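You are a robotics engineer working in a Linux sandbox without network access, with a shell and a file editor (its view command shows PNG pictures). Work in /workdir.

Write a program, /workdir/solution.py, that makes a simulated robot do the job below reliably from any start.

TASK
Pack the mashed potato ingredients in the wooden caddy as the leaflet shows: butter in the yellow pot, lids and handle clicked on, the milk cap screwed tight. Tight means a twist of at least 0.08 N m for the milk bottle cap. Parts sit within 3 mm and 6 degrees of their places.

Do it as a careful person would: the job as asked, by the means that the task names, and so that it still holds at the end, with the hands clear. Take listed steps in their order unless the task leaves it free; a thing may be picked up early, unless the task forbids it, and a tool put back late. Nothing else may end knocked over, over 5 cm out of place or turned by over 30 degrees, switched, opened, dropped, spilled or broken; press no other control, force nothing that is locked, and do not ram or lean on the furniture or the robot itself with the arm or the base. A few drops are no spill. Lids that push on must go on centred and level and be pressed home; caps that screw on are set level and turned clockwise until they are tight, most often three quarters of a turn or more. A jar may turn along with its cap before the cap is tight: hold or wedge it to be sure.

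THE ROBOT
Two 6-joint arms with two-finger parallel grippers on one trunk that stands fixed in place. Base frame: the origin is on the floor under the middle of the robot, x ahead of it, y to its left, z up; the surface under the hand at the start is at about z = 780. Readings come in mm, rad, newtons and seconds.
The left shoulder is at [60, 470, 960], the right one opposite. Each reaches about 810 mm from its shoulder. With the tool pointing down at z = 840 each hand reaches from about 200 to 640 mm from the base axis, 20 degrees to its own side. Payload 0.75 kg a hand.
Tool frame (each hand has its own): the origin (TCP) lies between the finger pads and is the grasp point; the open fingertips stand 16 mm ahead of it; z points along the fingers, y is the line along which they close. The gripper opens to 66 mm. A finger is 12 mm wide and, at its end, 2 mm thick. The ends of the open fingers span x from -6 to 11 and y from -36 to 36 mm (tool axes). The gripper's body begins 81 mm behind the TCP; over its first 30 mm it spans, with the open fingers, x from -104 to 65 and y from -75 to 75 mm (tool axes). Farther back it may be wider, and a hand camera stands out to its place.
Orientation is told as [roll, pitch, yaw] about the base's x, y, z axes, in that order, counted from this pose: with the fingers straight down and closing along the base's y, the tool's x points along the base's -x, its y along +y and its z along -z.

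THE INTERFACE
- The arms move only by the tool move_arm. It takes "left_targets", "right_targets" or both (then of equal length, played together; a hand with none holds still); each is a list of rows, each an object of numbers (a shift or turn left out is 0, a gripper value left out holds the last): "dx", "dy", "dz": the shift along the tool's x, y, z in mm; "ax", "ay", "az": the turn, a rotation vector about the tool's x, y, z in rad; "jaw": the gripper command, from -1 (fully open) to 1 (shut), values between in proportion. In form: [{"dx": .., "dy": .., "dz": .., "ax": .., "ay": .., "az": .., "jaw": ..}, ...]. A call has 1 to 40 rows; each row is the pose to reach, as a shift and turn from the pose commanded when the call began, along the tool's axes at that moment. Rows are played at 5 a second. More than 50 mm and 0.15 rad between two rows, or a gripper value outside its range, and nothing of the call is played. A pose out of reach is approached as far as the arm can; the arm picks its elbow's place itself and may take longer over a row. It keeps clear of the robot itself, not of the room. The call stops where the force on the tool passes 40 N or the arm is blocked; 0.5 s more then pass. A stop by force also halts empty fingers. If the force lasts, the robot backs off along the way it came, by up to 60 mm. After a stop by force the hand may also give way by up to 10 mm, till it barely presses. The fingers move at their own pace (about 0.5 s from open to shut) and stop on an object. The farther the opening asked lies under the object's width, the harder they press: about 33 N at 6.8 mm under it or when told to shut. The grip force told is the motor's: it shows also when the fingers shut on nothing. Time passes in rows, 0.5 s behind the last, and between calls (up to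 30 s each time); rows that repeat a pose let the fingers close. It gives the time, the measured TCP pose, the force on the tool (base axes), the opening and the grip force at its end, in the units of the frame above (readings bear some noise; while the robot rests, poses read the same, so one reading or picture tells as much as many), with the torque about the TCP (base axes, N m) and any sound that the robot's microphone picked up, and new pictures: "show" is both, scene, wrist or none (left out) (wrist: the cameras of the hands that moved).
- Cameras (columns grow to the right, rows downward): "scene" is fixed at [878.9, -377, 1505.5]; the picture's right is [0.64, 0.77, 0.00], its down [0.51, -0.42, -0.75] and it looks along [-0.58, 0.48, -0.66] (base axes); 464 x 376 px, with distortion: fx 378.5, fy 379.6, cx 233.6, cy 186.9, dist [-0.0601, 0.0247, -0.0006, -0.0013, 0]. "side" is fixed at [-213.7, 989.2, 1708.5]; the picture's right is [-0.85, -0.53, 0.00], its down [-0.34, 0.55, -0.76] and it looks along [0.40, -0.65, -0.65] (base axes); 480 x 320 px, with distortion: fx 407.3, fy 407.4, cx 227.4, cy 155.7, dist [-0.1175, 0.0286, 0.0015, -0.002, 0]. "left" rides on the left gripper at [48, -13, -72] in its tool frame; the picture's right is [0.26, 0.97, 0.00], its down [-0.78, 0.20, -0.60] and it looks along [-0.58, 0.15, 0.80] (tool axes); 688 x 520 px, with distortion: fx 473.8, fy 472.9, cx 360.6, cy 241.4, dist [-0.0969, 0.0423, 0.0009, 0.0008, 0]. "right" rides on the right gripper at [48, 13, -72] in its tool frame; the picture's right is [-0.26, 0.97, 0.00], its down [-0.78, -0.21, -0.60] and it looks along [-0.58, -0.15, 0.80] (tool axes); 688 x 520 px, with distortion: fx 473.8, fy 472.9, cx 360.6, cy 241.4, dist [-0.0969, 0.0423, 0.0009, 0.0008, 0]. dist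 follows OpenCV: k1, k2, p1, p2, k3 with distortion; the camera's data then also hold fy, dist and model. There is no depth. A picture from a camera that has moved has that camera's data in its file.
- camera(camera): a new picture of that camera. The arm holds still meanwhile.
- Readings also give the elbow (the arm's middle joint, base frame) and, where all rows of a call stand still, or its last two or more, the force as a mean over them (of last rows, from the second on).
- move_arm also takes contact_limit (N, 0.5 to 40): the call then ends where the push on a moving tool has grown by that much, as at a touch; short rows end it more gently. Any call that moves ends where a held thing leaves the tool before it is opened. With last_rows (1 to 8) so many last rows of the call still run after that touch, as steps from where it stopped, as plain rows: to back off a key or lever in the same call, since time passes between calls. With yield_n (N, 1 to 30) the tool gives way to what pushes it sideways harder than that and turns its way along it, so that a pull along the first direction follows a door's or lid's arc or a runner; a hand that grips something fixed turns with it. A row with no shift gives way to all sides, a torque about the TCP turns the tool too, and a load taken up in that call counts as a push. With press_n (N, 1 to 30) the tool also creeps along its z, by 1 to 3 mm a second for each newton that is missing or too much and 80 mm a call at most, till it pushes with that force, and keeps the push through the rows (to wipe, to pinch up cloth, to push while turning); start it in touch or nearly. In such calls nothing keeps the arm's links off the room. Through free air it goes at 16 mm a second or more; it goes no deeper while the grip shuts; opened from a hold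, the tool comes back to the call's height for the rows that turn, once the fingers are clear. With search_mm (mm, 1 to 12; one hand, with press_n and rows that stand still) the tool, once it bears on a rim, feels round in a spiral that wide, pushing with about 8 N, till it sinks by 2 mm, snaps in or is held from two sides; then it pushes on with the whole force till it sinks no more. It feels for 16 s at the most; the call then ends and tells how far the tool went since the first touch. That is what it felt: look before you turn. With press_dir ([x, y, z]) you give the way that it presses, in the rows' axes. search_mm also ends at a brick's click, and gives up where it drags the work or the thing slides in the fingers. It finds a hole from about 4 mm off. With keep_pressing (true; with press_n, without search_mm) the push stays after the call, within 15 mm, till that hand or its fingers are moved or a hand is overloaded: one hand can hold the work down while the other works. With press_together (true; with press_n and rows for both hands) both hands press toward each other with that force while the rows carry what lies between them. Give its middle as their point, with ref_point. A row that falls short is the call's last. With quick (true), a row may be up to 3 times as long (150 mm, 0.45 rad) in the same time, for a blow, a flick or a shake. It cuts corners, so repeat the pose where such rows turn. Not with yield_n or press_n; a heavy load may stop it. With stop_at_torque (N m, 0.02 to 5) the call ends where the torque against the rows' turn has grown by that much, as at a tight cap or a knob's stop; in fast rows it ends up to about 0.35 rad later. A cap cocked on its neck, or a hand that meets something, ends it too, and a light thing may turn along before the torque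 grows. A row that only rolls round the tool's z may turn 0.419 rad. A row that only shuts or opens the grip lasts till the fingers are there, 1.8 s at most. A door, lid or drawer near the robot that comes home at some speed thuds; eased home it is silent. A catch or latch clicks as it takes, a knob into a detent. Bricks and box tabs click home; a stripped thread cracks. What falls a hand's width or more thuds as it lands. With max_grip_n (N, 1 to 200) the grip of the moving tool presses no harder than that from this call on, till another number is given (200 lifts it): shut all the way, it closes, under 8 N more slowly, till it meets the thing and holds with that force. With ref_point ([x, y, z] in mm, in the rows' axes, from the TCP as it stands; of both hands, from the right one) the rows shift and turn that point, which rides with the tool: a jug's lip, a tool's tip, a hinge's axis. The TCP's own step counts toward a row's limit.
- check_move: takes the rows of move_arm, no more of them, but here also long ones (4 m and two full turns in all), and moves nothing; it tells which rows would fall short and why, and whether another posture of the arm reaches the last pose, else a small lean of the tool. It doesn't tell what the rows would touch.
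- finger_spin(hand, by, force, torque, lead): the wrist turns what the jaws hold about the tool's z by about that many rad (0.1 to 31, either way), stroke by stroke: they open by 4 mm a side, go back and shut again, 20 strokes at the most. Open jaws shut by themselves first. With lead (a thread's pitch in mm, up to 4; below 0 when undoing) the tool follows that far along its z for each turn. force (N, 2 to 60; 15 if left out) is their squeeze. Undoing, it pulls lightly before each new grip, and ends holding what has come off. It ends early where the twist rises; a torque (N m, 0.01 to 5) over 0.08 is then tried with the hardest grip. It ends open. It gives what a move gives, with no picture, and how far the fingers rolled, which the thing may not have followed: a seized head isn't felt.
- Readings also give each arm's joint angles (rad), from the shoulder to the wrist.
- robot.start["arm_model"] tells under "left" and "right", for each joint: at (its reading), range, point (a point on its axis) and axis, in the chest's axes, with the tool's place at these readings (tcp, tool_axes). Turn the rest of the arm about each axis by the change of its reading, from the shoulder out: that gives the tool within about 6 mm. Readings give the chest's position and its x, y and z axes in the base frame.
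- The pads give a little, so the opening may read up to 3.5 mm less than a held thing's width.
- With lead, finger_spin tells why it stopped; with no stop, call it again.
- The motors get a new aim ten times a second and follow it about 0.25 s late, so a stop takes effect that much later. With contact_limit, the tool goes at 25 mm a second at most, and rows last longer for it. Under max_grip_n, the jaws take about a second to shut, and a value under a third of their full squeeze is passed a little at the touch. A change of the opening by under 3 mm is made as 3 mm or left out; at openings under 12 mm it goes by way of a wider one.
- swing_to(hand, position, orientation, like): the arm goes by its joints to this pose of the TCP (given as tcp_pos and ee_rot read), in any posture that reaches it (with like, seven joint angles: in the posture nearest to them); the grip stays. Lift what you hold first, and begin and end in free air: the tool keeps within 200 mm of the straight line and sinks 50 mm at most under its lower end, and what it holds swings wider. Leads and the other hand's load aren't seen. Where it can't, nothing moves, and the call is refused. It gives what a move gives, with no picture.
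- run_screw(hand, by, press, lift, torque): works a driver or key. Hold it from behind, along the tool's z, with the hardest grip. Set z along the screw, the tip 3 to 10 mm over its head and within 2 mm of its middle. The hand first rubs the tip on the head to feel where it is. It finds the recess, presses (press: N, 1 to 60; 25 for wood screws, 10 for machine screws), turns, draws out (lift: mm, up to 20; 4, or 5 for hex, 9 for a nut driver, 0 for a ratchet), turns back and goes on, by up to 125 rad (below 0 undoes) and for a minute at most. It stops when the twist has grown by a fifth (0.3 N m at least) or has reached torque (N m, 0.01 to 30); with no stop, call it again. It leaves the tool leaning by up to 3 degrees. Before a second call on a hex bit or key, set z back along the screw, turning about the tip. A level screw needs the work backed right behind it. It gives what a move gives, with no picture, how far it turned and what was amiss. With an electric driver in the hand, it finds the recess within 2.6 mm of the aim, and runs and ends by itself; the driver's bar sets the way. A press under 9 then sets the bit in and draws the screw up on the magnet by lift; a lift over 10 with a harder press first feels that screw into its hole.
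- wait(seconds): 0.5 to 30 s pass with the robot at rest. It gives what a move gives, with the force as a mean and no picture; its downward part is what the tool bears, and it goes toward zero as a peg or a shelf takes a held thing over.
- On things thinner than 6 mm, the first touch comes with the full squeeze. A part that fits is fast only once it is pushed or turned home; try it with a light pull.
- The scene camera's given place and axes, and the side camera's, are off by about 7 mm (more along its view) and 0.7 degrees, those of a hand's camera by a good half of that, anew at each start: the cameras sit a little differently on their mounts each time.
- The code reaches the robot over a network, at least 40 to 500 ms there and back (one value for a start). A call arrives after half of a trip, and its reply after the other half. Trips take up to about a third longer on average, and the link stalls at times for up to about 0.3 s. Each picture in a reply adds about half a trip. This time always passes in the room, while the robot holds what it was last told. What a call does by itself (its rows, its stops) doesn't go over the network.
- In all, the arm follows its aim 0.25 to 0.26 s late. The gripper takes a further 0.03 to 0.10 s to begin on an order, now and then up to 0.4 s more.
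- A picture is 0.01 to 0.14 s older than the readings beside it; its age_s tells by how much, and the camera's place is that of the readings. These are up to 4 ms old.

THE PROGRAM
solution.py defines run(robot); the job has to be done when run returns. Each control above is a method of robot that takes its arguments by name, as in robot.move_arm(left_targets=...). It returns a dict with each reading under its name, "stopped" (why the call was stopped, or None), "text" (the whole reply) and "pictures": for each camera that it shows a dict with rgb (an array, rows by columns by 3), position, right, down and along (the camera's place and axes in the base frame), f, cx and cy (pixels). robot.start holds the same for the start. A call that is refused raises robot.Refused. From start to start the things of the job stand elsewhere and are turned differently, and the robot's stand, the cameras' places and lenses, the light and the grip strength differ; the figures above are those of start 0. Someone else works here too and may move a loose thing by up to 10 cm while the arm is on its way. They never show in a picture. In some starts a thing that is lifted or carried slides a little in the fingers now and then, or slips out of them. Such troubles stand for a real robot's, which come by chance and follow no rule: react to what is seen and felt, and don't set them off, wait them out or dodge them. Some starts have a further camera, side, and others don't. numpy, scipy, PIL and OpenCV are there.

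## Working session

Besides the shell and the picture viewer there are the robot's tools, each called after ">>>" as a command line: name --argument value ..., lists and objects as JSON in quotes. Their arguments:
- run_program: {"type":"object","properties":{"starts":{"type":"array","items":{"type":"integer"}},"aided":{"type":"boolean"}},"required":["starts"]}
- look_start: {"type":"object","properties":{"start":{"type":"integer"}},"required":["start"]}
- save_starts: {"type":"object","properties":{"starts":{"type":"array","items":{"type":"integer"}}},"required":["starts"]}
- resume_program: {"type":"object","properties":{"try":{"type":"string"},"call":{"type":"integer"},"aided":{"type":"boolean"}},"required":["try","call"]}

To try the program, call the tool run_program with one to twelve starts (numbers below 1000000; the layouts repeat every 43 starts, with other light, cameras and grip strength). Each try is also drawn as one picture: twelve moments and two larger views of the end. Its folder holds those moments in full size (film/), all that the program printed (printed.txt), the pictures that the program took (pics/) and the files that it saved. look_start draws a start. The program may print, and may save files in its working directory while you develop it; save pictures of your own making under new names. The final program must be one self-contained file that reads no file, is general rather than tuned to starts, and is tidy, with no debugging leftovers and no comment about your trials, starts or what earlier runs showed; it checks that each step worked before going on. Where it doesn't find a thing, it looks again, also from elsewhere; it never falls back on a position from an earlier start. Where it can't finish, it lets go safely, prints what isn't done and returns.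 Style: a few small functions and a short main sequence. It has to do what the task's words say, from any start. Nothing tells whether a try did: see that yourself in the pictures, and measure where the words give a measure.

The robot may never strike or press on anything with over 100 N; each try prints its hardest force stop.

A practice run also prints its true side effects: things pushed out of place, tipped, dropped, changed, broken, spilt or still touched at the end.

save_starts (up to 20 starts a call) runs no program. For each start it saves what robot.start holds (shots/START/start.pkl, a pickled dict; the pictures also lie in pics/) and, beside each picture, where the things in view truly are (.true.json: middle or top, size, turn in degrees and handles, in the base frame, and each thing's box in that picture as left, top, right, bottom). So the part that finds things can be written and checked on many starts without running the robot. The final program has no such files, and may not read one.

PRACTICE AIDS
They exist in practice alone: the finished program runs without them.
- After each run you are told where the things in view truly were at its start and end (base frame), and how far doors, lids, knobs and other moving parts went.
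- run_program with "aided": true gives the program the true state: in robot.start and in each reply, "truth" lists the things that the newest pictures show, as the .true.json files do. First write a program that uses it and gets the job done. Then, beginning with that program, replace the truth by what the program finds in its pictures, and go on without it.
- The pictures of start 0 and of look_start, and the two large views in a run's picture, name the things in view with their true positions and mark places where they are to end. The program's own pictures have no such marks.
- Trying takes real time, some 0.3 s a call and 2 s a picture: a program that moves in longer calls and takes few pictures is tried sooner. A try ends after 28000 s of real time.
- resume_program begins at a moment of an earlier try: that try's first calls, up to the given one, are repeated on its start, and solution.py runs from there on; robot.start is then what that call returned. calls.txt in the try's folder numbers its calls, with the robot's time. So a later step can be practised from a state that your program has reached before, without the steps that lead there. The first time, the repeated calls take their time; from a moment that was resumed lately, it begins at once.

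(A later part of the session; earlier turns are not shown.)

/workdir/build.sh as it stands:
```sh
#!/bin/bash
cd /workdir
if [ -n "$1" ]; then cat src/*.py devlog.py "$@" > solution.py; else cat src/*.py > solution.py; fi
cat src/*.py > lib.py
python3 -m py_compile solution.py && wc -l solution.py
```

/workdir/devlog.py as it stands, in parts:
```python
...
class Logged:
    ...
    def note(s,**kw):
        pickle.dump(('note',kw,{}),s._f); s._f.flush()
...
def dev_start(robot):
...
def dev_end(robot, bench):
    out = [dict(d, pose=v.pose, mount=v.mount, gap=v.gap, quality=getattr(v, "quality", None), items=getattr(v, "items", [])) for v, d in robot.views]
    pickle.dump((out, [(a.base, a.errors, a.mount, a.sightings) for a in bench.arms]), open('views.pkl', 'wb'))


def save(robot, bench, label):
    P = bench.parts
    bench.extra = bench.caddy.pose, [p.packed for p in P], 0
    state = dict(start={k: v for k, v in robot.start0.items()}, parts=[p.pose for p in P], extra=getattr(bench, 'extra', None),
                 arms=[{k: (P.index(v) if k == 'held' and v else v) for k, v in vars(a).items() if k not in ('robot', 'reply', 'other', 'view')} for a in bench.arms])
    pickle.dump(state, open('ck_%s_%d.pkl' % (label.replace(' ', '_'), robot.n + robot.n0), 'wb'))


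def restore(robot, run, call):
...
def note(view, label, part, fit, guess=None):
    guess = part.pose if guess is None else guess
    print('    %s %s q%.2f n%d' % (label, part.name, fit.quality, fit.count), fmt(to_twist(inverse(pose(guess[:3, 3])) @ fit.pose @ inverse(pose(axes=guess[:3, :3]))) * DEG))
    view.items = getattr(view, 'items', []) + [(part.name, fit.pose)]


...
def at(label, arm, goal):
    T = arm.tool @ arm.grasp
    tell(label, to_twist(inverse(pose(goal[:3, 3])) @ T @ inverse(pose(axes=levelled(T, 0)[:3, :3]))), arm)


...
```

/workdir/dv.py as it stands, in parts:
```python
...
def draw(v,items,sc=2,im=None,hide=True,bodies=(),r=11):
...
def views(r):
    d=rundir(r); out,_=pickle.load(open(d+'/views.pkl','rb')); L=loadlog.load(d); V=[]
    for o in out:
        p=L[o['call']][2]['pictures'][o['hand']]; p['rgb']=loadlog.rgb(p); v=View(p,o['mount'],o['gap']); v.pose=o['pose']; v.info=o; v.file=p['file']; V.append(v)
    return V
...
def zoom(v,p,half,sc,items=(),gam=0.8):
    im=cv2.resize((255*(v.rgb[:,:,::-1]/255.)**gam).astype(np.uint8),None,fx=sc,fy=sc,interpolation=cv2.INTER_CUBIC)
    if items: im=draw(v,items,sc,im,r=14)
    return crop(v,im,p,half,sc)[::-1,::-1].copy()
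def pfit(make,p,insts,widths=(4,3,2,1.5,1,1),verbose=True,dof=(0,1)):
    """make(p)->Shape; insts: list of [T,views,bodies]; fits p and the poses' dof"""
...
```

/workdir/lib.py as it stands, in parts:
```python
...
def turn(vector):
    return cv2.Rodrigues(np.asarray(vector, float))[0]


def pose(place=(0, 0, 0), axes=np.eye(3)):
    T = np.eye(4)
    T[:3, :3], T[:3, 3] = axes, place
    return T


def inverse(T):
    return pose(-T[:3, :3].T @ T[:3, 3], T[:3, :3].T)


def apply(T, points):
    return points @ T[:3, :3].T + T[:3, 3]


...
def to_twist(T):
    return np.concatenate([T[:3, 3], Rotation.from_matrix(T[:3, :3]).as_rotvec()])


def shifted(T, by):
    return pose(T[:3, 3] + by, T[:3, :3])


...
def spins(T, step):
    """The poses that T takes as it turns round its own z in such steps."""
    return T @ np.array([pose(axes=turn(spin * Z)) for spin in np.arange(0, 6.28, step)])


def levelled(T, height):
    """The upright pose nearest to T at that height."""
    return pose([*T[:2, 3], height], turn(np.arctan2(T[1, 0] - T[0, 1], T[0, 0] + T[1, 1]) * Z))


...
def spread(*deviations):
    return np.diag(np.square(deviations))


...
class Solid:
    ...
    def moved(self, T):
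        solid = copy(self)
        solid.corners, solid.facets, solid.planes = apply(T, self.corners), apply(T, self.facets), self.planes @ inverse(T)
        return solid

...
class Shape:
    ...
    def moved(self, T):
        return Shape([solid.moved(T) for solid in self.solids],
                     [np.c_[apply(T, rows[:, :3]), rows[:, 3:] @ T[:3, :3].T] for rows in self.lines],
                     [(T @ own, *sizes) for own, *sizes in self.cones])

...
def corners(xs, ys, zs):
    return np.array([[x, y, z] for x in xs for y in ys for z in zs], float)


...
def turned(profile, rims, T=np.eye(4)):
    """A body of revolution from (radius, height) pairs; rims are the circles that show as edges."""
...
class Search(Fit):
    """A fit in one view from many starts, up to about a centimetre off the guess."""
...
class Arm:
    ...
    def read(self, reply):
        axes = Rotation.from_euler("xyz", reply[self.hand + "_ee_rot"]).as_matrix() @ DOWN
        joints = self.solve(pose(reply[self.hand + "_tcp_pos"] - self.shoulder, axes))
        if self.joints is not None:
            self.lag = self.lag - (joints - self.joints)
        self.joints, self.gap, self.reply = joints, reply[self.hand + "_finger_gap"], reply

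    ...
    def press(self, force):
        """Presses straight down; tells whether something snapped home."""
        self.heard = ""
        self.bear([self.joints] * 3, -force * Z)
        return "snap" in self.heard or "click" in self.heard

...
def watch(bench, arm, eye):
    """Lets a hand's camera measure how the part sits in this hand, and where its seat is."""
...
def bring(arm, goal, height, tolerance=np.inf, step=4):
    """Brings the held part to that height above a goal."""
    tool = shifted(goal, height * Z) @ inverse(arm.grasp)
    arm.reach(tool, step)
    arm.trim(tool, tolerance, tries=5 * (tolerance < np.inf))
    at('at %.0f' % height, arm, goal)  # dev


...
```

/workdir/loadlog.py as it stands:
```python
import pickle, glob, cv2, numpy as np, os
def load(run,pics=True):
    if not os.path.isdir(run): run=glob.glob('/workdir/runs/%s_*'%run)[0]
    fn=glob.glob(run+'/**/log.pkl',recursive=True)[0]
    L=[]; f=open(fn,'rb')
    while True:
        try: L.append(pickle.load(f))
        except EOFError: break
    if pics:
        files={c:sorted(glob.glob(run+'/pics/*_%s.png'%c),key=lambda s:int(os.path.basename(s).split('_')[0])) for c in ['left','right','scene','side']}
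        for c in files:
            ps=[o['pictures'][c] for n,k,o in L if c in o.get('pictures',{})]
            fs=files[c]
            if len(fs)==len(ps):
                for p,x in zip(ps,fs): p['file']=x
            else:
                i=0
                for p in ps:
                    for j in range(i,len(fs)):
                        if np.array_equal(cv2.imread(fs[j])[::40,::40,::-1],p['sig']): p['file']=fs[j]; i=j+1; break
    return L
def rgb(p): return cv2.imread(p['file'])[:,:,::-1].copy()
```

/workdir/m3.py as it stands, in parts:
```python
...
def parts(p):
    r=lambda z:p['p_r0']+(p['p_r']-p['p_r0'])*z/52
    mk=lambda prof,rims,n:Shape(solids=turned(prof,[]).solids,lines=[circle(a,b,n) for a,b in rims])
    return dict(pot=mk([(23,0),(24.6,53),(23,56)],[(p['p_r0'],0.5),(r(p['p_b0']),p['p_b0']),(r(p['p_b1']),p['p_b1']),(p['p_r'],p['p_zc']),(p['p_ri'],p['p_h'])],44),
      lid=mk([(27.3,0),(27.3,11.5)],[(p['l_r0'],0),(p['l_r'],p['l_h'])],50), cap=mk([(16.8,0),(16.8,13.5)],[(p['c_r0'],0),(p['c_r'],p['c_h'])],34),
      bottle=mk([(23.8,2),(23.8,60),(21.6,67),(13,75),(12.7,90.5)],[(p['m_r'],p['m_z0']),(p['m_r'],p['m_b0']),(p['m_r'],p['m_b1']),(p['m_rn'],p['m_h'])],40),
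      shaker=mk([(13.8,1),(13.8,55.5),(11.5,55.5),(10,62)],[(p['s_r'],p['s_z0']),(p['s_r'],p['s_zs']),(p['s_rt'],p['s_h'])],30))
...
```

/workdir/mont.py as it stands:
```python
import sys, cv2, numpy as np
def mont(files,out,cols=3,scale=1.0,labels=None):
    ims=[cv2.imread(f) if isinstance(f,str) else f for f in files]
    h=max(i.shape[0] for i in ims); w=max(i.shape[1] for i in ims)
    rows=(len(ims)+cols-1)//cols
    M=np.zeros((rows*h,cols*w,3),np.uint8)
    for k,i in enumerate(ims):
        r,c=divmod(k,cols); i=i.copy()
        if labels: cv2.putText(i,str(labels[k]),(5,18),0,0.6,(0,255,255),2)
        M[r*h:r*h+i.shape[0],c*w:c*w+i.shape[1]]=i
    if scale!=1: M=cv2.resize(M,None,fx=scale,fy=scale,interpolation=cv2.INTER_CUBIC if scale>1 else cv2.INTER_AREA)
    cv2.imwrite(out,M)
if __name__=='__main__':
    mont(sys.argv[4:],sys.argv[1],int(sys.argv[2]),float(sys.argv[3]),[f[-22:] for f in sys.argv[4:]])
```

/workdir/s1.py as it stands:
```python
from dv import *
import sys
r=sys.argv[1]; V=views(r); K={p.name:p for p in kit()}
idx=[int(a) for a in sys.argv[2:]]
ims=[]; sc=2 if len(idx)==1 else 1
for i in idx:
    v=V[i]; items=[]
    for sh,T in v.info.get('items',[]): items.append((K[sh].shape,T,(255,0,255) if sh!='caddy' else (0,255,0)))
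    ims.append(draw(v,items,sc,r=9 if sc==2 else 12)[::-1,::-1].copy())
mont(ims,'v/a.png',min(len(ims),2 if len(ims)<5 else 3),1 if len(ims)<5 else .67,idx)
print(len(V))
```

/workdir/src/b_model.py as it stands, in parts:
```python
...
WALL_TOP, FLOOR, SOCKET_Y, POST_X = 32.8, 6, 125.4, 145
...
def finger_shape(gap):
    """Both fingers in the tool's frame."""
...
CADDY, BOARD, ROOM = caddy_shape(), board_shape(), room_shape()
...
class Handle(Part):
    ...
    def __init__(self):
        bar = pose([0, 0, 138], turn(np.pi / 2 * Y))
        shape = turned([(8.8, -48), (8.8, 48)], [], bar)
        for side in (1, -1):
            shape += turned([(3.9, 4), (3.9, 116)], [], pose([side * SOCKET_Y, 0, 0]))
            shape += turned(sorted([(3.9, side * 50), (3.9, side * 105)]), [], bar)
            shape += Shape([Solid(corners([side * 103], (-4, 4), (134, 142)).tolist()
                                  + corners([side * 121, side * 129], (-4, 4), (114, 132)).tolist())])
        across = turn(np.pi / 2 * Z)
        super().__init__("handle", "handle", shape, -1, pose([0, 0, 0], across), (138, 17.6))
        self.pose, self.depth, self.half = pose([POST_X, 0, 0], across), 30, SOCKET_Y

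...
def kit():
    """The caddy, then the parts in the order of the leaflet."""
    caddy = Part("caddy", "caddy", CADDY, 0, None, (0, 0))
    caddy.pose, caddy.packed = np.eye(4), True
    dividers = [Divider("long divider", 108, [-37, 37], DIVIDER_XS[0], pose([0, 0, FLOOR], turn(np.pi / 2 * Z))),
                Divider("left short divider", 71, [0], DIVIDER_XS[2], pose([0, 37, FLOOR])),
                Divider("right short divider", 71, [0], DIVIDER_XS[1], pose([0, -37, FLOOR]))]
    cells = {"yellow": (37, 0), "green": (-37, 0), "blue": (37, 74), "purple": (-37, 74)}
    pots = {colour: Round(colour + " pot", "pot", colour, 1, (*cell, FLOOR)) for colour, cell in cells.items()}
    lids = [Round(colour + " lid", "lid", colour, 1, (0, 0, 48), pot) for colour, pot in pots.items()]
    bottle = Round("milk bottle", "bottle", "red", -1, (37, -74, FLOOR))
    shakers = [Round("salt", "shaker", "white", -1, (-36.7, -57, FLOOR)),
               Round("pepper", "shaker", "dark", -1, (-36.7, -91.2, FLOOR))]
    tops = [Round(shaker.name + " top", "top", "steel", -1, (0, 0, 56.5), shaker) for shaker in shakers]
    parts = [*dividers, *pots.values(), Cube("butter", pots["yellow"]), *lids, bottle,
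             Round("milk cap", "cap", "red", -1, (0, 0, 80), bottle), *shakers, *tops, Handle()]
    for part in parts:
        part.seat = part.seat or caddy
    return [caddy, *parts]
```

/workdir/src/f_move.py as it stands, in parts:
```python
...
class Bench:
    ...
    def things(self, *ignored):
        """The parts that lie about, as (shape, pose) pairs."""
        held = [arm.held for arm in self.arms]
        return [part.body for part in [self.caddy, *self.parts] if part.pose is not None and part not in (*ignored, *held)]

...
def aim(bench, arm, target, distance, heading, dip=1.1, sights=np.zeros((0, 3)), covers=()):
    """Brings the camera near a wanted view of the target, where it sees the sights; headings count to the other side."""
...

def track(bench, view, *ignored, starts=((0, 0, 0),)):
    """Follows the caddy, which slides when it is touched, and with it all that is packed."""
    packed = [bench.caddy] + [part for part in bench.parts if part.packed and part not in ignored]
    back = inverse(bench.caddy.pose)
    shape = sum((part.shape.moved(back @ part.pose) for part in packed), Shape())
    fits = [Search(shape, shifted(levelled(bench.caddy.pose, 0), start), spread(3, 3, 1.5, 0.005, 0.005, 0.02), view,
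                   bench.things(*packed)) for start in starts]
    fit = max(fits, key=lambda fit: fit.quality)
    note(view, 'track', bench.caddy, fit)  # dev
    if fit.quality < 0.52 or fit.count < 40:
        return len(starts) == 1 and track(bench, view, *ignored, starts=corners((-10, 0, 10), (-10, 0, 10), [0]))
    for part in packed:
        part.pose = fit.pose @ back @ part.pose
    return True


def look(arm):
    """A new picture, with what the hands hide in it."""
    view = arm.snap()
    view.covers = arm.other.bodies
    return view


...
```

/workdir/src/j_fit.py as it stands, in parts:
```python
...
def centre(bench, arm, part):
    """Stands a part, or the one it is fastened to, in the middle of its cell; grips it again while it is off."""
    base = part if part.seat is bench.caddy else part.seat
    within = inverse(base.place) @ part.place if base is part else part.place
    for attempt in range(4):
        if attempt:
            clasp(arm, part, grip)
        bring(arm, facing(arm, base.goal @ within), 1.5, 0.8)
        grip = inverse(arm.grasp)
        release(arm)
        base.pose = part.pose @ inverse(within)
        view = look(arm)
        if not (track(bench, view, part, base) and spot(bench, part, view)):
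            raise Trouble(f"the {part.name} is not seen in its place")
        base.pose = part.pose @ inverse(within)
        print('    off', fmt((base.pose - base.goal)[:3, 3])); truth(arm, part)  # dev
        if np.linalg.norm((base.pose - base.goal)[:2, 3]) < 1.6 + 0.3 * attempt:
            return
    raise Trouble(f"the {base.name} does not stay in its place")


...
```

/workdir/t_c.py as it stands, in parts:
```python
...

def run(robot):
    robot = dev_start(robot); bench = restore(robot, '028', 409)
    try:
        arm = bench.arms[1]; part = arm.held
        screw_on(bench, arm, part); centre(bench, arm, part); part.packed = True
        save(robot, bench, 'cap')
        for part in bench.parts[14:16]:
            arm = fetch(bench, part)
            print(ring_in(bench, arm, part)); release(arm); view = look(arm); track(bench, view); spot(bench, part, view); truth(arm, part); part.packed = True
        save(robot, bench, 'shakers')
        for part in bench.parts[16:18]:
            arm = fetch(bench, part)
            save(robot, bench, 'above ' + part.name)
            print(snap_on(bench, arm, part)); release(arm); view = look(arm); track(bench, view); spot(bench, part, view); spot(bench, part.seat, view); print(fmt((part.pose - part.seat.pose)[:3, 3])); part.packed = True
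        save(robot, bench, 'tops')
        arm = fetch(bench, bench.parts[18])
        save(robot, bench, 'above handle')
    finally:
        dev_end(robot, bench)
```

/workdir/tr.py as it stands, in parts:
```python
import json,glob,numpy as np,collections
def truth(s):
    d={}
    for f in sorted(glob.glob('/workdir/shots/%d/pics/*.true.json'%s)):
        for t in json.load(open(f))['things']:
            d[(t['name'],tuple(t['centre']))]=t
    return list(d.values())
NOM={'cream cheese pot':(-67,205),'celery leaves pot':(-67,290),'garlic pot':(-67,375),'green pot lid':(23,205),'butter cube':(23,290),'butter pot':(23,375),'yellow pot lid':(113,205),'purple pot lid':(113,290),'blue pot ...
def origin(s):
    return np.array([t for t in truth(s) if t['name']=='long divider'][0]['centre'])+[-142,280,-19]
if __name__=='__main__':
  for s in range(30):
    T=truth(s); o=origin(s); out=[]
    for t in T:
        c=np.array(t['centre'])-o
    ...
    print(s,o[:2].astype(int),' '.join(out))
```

View /workdir/v/a.png

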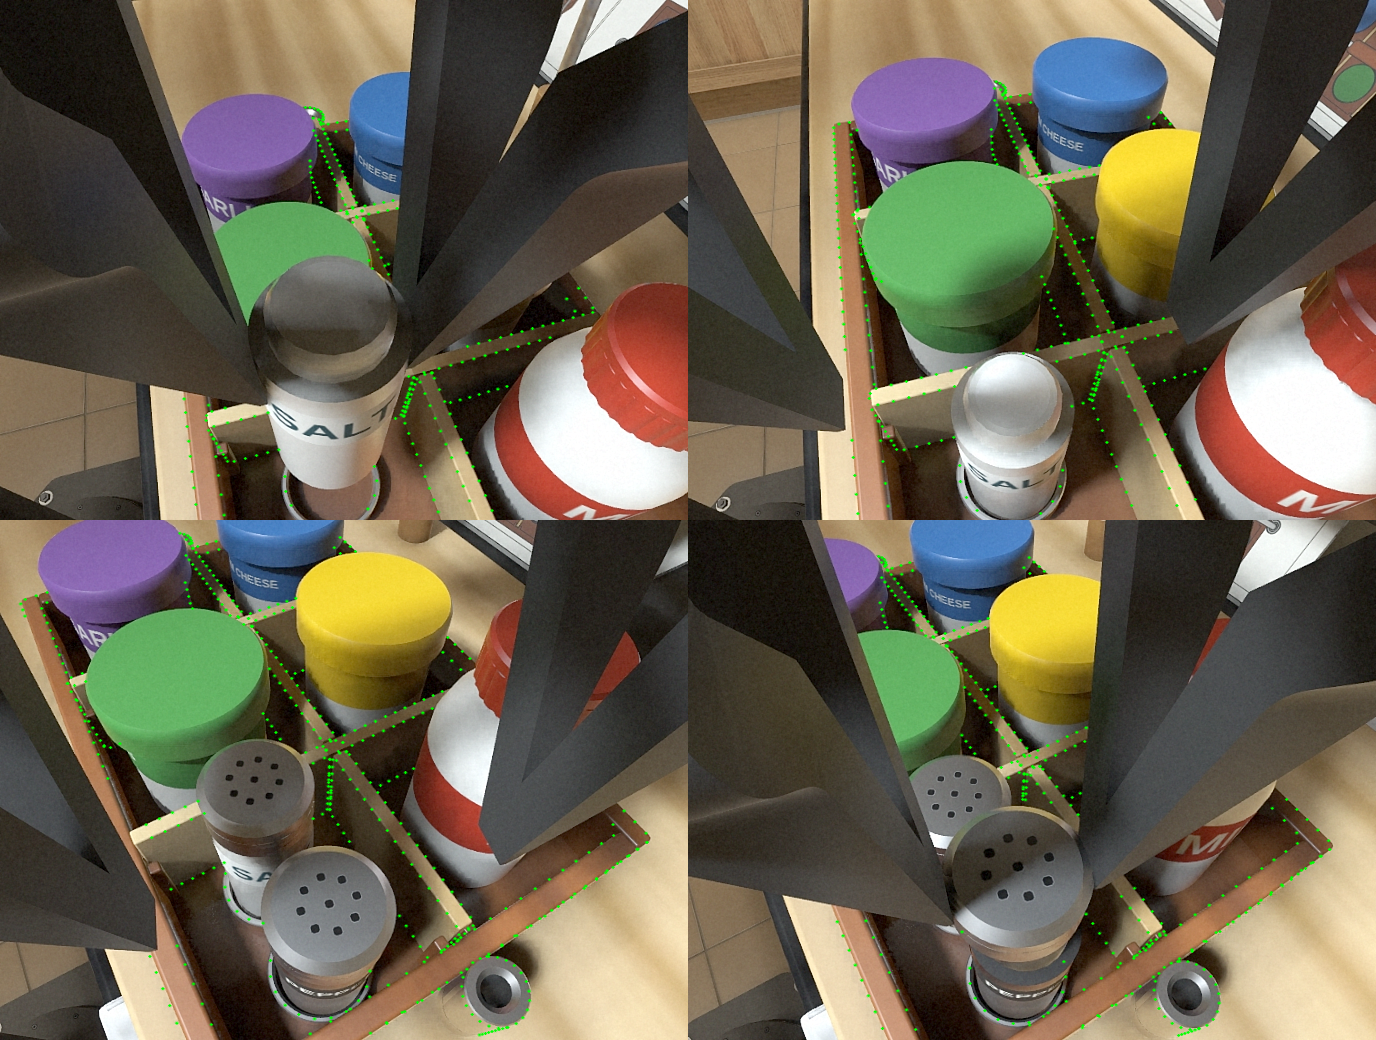

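```bash
cd /workdir; python3 - <<'E'
s=open('src/f_move.py').read()
a=s.index("def track("); b=s.index("def look(")
s=s[:a]+'''def track(bench, view, starts=((0, 0, 0),)):
    """Follows the caddy, which slides when it is touched, and with it all that is packed."""
    dividers = [part for part in bench.parts if part.packed and part.kind == "divider"]
    shape = sum((part.shape.moved(part.place) for part in dividers), CADDY)
    fits = [Search(shape, shifted(levelled(bench.caddy.pose, 0), start), spread(3, 3, 1.5, 0.005, 0.005, 0.02), view,
                   bench.things(bench.caddy, *dividers)) for start in starts]
    fit = max(fits, key=lambda fit: fit.quality)
    note(view, 'track', bench.caddy, fit)  # dev
    if fit.quality < 0.55 or fit.count < 40:
        return len(starts) == 1 and track(bench, view, corners((-10, 0, 10), (-10, 0, 10), [0]))
    change = fit.pose @ inverse(bench.caddy.pose)
    for part in [bench.caddy, *bench.parts]:
        if part.packed:
            part.pose = change @ part.pose
    return True


'''+s[b:]
open('src/f_move.py','w').write(s)
s=open('src/j_fit.py').read()
s=s.replace("track(bench, view, part, base)","track(bench, view)")
open('src/j_fit.py','w').write(s)
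s=open('src/b_model.py').read()
s=s.replace("turned([(8.8, -48), (8.8, 48)], [], bar)","turned([(9.8, -48), (9.8, 48)], [], bar)").replace("(138, 17.6))","(138, 19.6))").replace("(0, 0, 56.5), shaker","(0, 0, 56.3), shaker")
open('src/b_model.py','w').write(s)
s=open('t_c.py').read()
s=s[:s.index("def run")]+'''def run(robot):
    robot = dev_start(robot); bench = restore(robot, '034', 562)
    try:
        arm = bench.arms[1]; part = arm.held
        bench.caddy.pose = shifted(levelled(bench.caddy.pose, 0), [-1.3, -2.3, 0])
        for p in bench.parts[:-1]: p.pose = p.goal
        goal = min(spins(part.goal, np.pi), key=lambda T: np.abs(T - arm.tool @ arm.grasp).sum())
        sights = apply(goal, corners((-SOCKET_Y, SOCKET_Y), [0], [35, 50, 70, 100]))
        aim(bench, arm.other, goal[:3, 3] + 60 * Z, 330, 0.2, 0.7, sights, bench.things())
        watch(bench, arm, arm.other)
        goal = min(spins(part.goal, np.pi), key=lambda T: np.abs(T - arm.tool @ arm.grasp).sum())
        bring(arm, goal, 36, 1.2); watch(bench, arm, arm.other); at('seen', arm, goal)
        save(robot, bench, 'over sockets')
        bring(arm, goal, 20, step=2); watch(bench, arm, arm.other); at('seen', arm, goal)
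        for z in (12, 6, 0):
            bring(arm, goal, z, step=2)
        watch(bench, arm, arm.other); at('seen', arm, goal)
        for f in (8, 14, 20, 26):
            c = arm.press(f); at('press %d' % f, arm, goal); print(arm.heard)
        watch(bench, arm, arm.other); at('seen', arm, goal)
    finally:
        dev_end(robot, bench)
'''
open('t_c.py','w').write(s)
E
./build.sh t_c.py
```

```text
1594 solution.py
```

>>> resume_program --try "034_start6" --call 562 --aided true

```text
start 6: the program ran to its end; ended at 1576 s after 20 calls; force stops 0; side effects: caddy handle is still touched; picture: runs/035_start6/film.png
truly, at the start (base frame, mm): long divider middle [560.0, -330.0, 811.0], turned -90.0 degrees; short divider middle [515.0, -330.0, 811.0], turned -90.0 degrees; short divider middle [470.0, -330.0, 811.0], turned -90.0 degrees; garlic pot middle [344.0, 320.0, 820.0], turned -33.0 degrees; celery leaves pot middle [353.0, 240.0, 820.0], turned -90.0 degrees; cream cheese pot middle [353.0, 155.0, 820.0], turned -90.0 degrees; butter pot middle [455.0, 351.0, 820.0], turned 156.0 degrees; butter cube middle [443.0, 240.0, 804.0], turned -78.0 degrees; small milk bottle middle [363.0, -245.0, 837.0], turned -90.0 degrees; salt shaker middle [408.0, -370.0, 823.0], turned -90.0 degrees; pepper shaker middle [408.0, -432.0, 823.0], turned -90.0 degrees; purple pot lid middle [533.0, 240.0, 798.0], turned -90.0 degrees; green pot lid middle [443.0, 155.0, 798.0], turned -90.0 degrees; blue pot lid middle [533.0, 325.0, 798.0], turned -90.0 degrees; yellow pot lid middle [533.0, 155.0, 798.0], turned -90.0 degrees; milk bottle cap middle [348.0, -315.0, 799.0], turned -90.0 degrees
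truly, at the end (base frame, mm): long divider middle [390.0, -48.0, 817.0], turned -90.0 degrees; short divider middle [390.0, -85.0, 817.0], turned -180.0 degrees; short divider middle [389.0, -11.0, 817.0], turned -180.0 degrees; garlic pot middle [355.0, 27.0, 826.0], turned -44.0 degrees; celery leaves pot middle [355.0, -47.0, 826.0], turned -122.0 degrees; cream cheese pot middle [428.0, 27.0, 826.0], turned -83.0 degrees; butter pot middle [429.0, -47.0, 826.0], turned 83.0 degrees; small milk bottle middle [429.0, -120.0, 843.0], turned 9.0 degrees; salt shaker middle [353.0, -105.0, 829.0], turned -13.0 degrees; pepper shaker middle [354.0, -139.0, 829.0], turned -22.0 degrees; purple pot lid middle [355.0, 27.0, 853.0], turned -124.0 degrees; green pot lid middle [355.0, -47.0, 853.0], turned -132.0 degrees; blue pot lid middle [428.0, 27.0, 853.0], turned -116.0 degrees; yellow pot lid middle [429.0, -47.0, 853.0], turned -114.0 degrees; milk bottle cap middle [429.0, -120.0, 885.0], turned -164.0 degrees; shaker top middle [354.0, -139.0, 861.0], turned -59.0 degrees
    held handle q0.72 n229 [1.1 1.4 -0.4 1.0 -0.4 0.4]
    track caddy q0.71 n397 [0.1 -0.1 -1.2 -0.1 0.2 0.1]
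    at 36 [0.7 -0.1 36.7 -0.1 0.1 0.0] F [0.6 0.8 -0.3] gap 18.4 
    held handle q0.75 n232 [0.7 1.2 0.0 0.4 -0.1 -0.1]
    track caddy q0.68 n400 [0.2 0.3 0.3 0.0 0.0 0.1]
    seen [2.2 1.8 37.1 0.4 -0.2 -0.0] F [1.5 0.4 -0.6] gap 18.4 
    at 20 [5.9 3.3 33.7 1.3 -0.9 -0.0] F [-0.4 -1.8 5.2] gap 18.6 
    held handle q0.74 n224 [-1.5 -1.6 0.7 -0.5 0.6 -0.8]
    track caddy q0.71 n396 [0.0 0.2 -0.1 0.0 0.0 -0.0]
    seen [4.4 1.7 34.4 0.8 -0.4 0.0] F [-0.6 -2.2 5.1] gap 18.6 
    at 12 [14.9 4.1 33.4 1.7 -2.0 -0.0] F [3.4 -2.4 18.6] gap 18.8 
    at 6 [-8.6 -1.3 -9.3 -1.0 1.3 -0.0] F [4.9 2.6 9.7] gap 14.7 heard: snap
    at 0 [-8.3 -4.6 -9.5 -1.4 1.4 -0.0] F [0.5 0.1 2.5] gap 14.5 
    held handle q0.49 n157 [-0.1 -4.8 2.4 -1.0 -0.6 -1.2]
    track caddy q0.37 n434 [0.6 -4.0 0.9 0.1 -0.4 1.2]
    track caddy q0.61 n376 [-13.4 -4.3 0.8 0.1 -0.0 1.0]
    seen [-7.9 -4.8 -9.5 -1.5 1.3 0.0] F [1.0 -0.6 2.3] gap 14.5 
    press 8 [-7.9 -4.8 -9.6 -1.5 1.3 -0.0] F [-0.3 -1.6 1.9] gap 14.5 

    press 14 [-8.6 -5.0 -10.1 -1.6 1.5 0.0] F [2.7 2.6 1.3] gap 14.4 

    press 20 [-9.7 -5.6 -10.8 -1.7 1.7 -0.0] F [1.2 -1.4 0.0] gap 14.2 

    press 26 [-8.8 -8.0 -17.5 -1.9 2.2 0.0] F [5.5 5.0 0.0] gap 12.8 

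    held handle q0.36 n157 [-0.0 -4.8 1.2 -1.2 -0.7 -1.2]
    track caddy q0.72 n375 [-1.4 -0.7 -0.0 0.0 0.1 0.2]
    seen [-8.9 -8.0 -17.5 -1.9 2.2 -0.0] F [4.0 3.2 -1.4] gap 12.8
```

```bash
cd /workdir; cat runs/035*/printed.txt | cut -c1-150 | head -8; python3 s1.py 035 0 1 2 4
```

```text
    held handle q0.72 n229 [1.1 1.4 -0.4 1.0 -0.4 0.4]
    track caddy q0.71 n397 [0.1 -0.1 -1.2 -0.1 0.2 0.1]
    at 36 [0.7 -0.1 36.7 -0.1 0.1 0.0] F [0.6 0.8 -0.3] gap 18.4 
    held handle q0.75 n232 [0.7 1.2 0.0 0.4 -0.1 -0.1]
    track caddy q0.68 n400 [0.2 0.3 0.3 0.0 0.0 0.1]
    seen [2.2 1.8 37.1 0.4 -0.2 -0.0] F [1.5 0.4 -0.6] gap 18.4 
    at 20 [5.9 3.3 33.7 1.3 -0.9 -0.0] F [-0.4 -1.8 5.2] gap 18.6 
    held handle q0.74 n224 [-1.5 -1.6 0.7 -0.5 0.6 -0.8]
5
```

View /workdir/v/a.png

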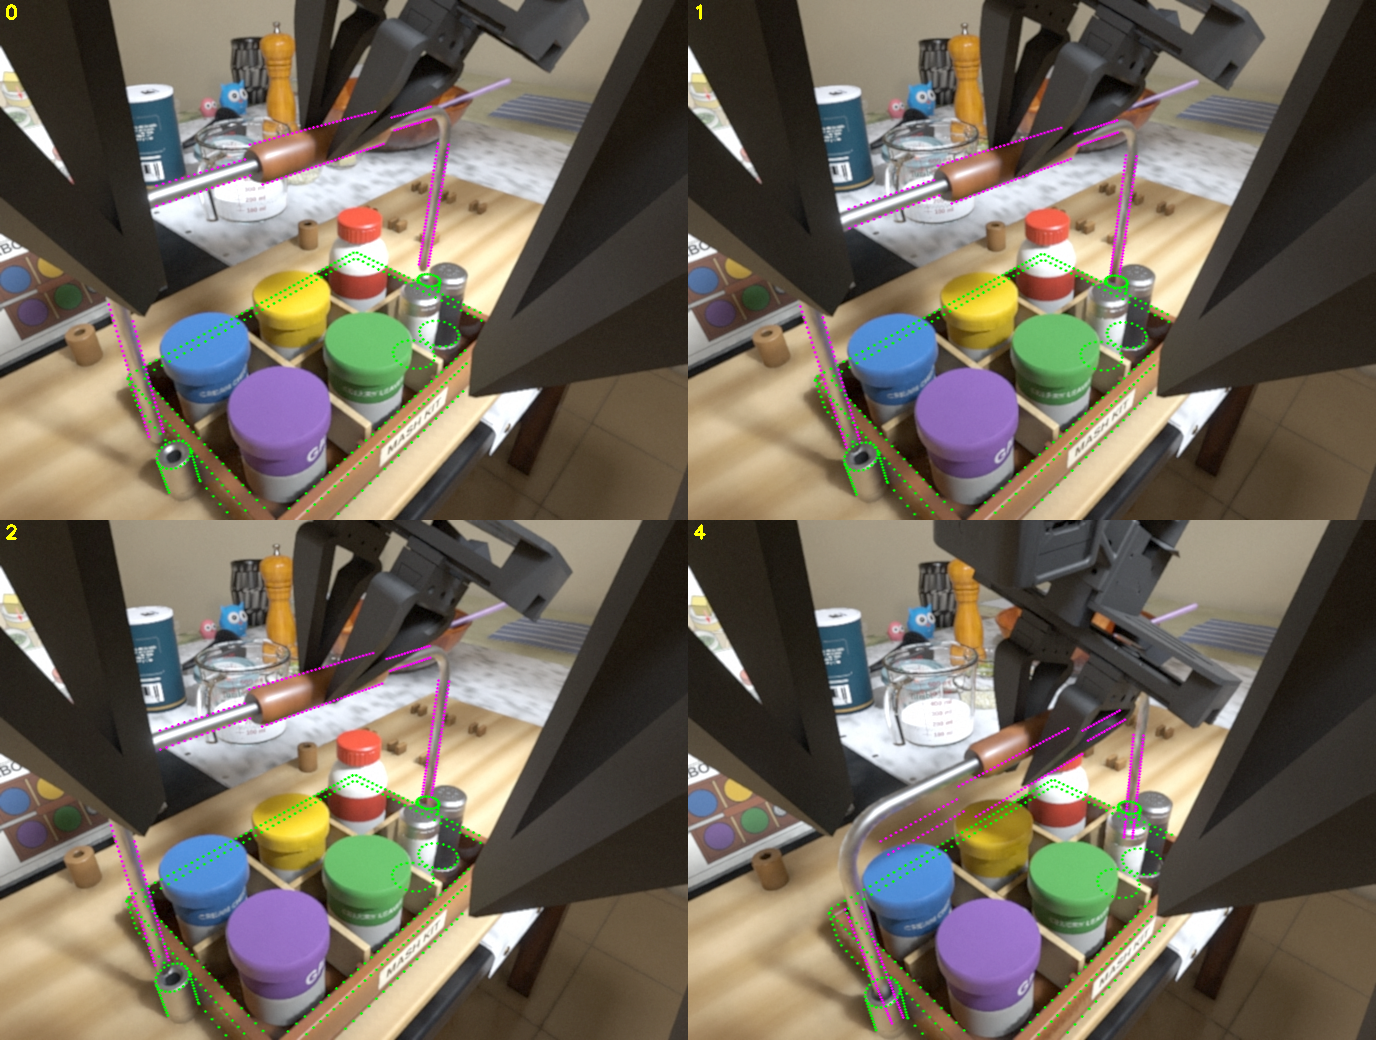

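```bash
cd /workdir; cat > z1.py <<'E'
from dv import *
V=views('035'); K={p.name:p for p in kit()}; H=K['handle']
ims=[]
for i in (0,2,4):
    v=V[i]; its=dict(v.info['items']); T=its['handle']; C=its['caddy']
    items=[(H.shape,T,(255,0,255)),(CADDY,C,(0,255,0))] if i<4 else []
    for p in ([0,125,45],[0,-125,50],[0,-95,150 if i<4 else 125],[0,70,160 if i<4 else 130]):
        ims.append(zoom(v,apply(C,np.array(p,float)),170,4,items))
mont(ims,'v/a.png',4,1)
E
python3 z1.py
```

```text
(no output)
```

View /workdir/v/a.png

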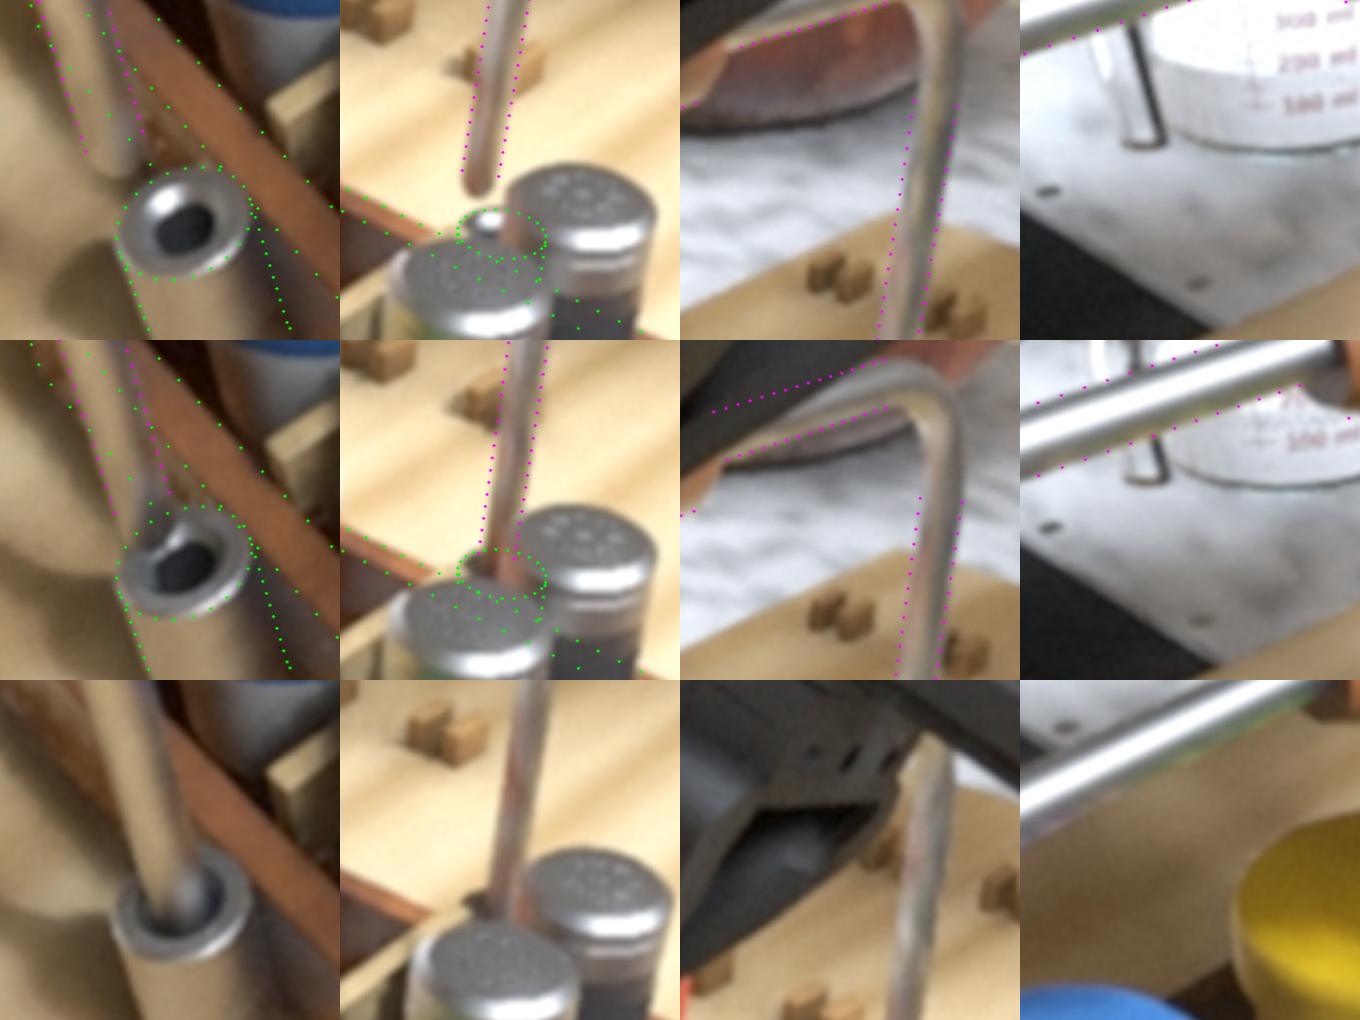

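```bash
cd /workdir; cat > z1.py <<'E'
from dv import *
V=views('035'); K={p.name:p for p in kit()}; H=K['handle']
def make(p):
    bar = pose([0, 0, p['bz']], turn(np.pi / 2 * Y))
    sh = turned([(p['gr'], -p['gl']), (p['gr'], p['gl'])], [(p['gr'],-p['gl']),(p['gr'],p['gl'])], bar)
    for side in (1, -1):
        sh += turned([(p['lr'], 5), (p['lr'], 116)], [], pose([side * p['ly'], 0, 0]))
        sh += turned(sorted([(p['lr'], side * 52), (p['lr'], side * 105)]), [], bar)
    return sh
p=dict(bz=138,gr=9.5,gl=48,lr=3.7,ly=125.4)
S=[v for r in ('013',) for v in views(r) if v.info['tag']=='survey']
T0=pose([POST_X,0,0],turn(np.pi/2*Z))
p=pfit(make,p,[[T0,S,[(BOARD,np.eye(4)),(CADDY,np.eye(4))]]],dof=(0,1))
for r in ('012_start0','012_start15','012_start22'):
    S=[v for v in views(r) if v.info['tag']=='survey']
    I=[[T0,S,[(BOARD,np.eye(4)),(CADDY,np.eye(4))]]]; pfit(make,p,I,dof=(0,1,3)); print(to_twist(inverse(T0)@I[0][0])*[1,1,1,57,57,57])
sh=make(p)
for i in (3,4):
    v=V[i]; C=dict(v.info['items'])['caddy']
    f=Search(sh,C@H.place,spread(1,1,6,.005,.005,.005),v,[(finger_shape(14),V[i].info['tool'])]*0)
    print(f.quality,to_twist(inverse(C@H.place)@f.pose)*[1,1,1,57,57,57])
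cv2.imwrite('v/a.png',draw(v,[(sh,f.pose,(255,0,255))],2)[::-1,::-1])
E
python3 z1.py
```

```text
bz=139.6(0.1) gr=9.3(0.1) gl=47.5(0.2) lr=3.8(0.0) ly=125.3(0.0) q=0.70
bz=140.2(0.1) gr=9.3(4.5) gl=47.1(0.1) lr=3.9(0.0) ly=125.5(0.0) q=0.75
[ 0.09 -0.29  0.   -0.33  0.   -0.  ]
bz=140.4(0.1) gr=9.3(4.5) gl=46.9(0.1) lr=3.9(0.0) ly=125.6(0.0) q=0.72
[ 0.12 -0.01  0.   -0.35 -0.    0.  ]
bz=139.9(0.1) gr=9.3(4.5) gl=47.3(0.1) lr=3.7(0.0) ly=125.4(0.0) q=0.74
[ 0.03 -0.03  0.   -0.26  0.   -0.  ]
0.49181253180452034 [ 0.66  0.07  8.    0.07 -0.14 -0.06]
0.5041224672722371 [ 0.82  0.12  8.73 -0.18 -0.04  0.13]
```

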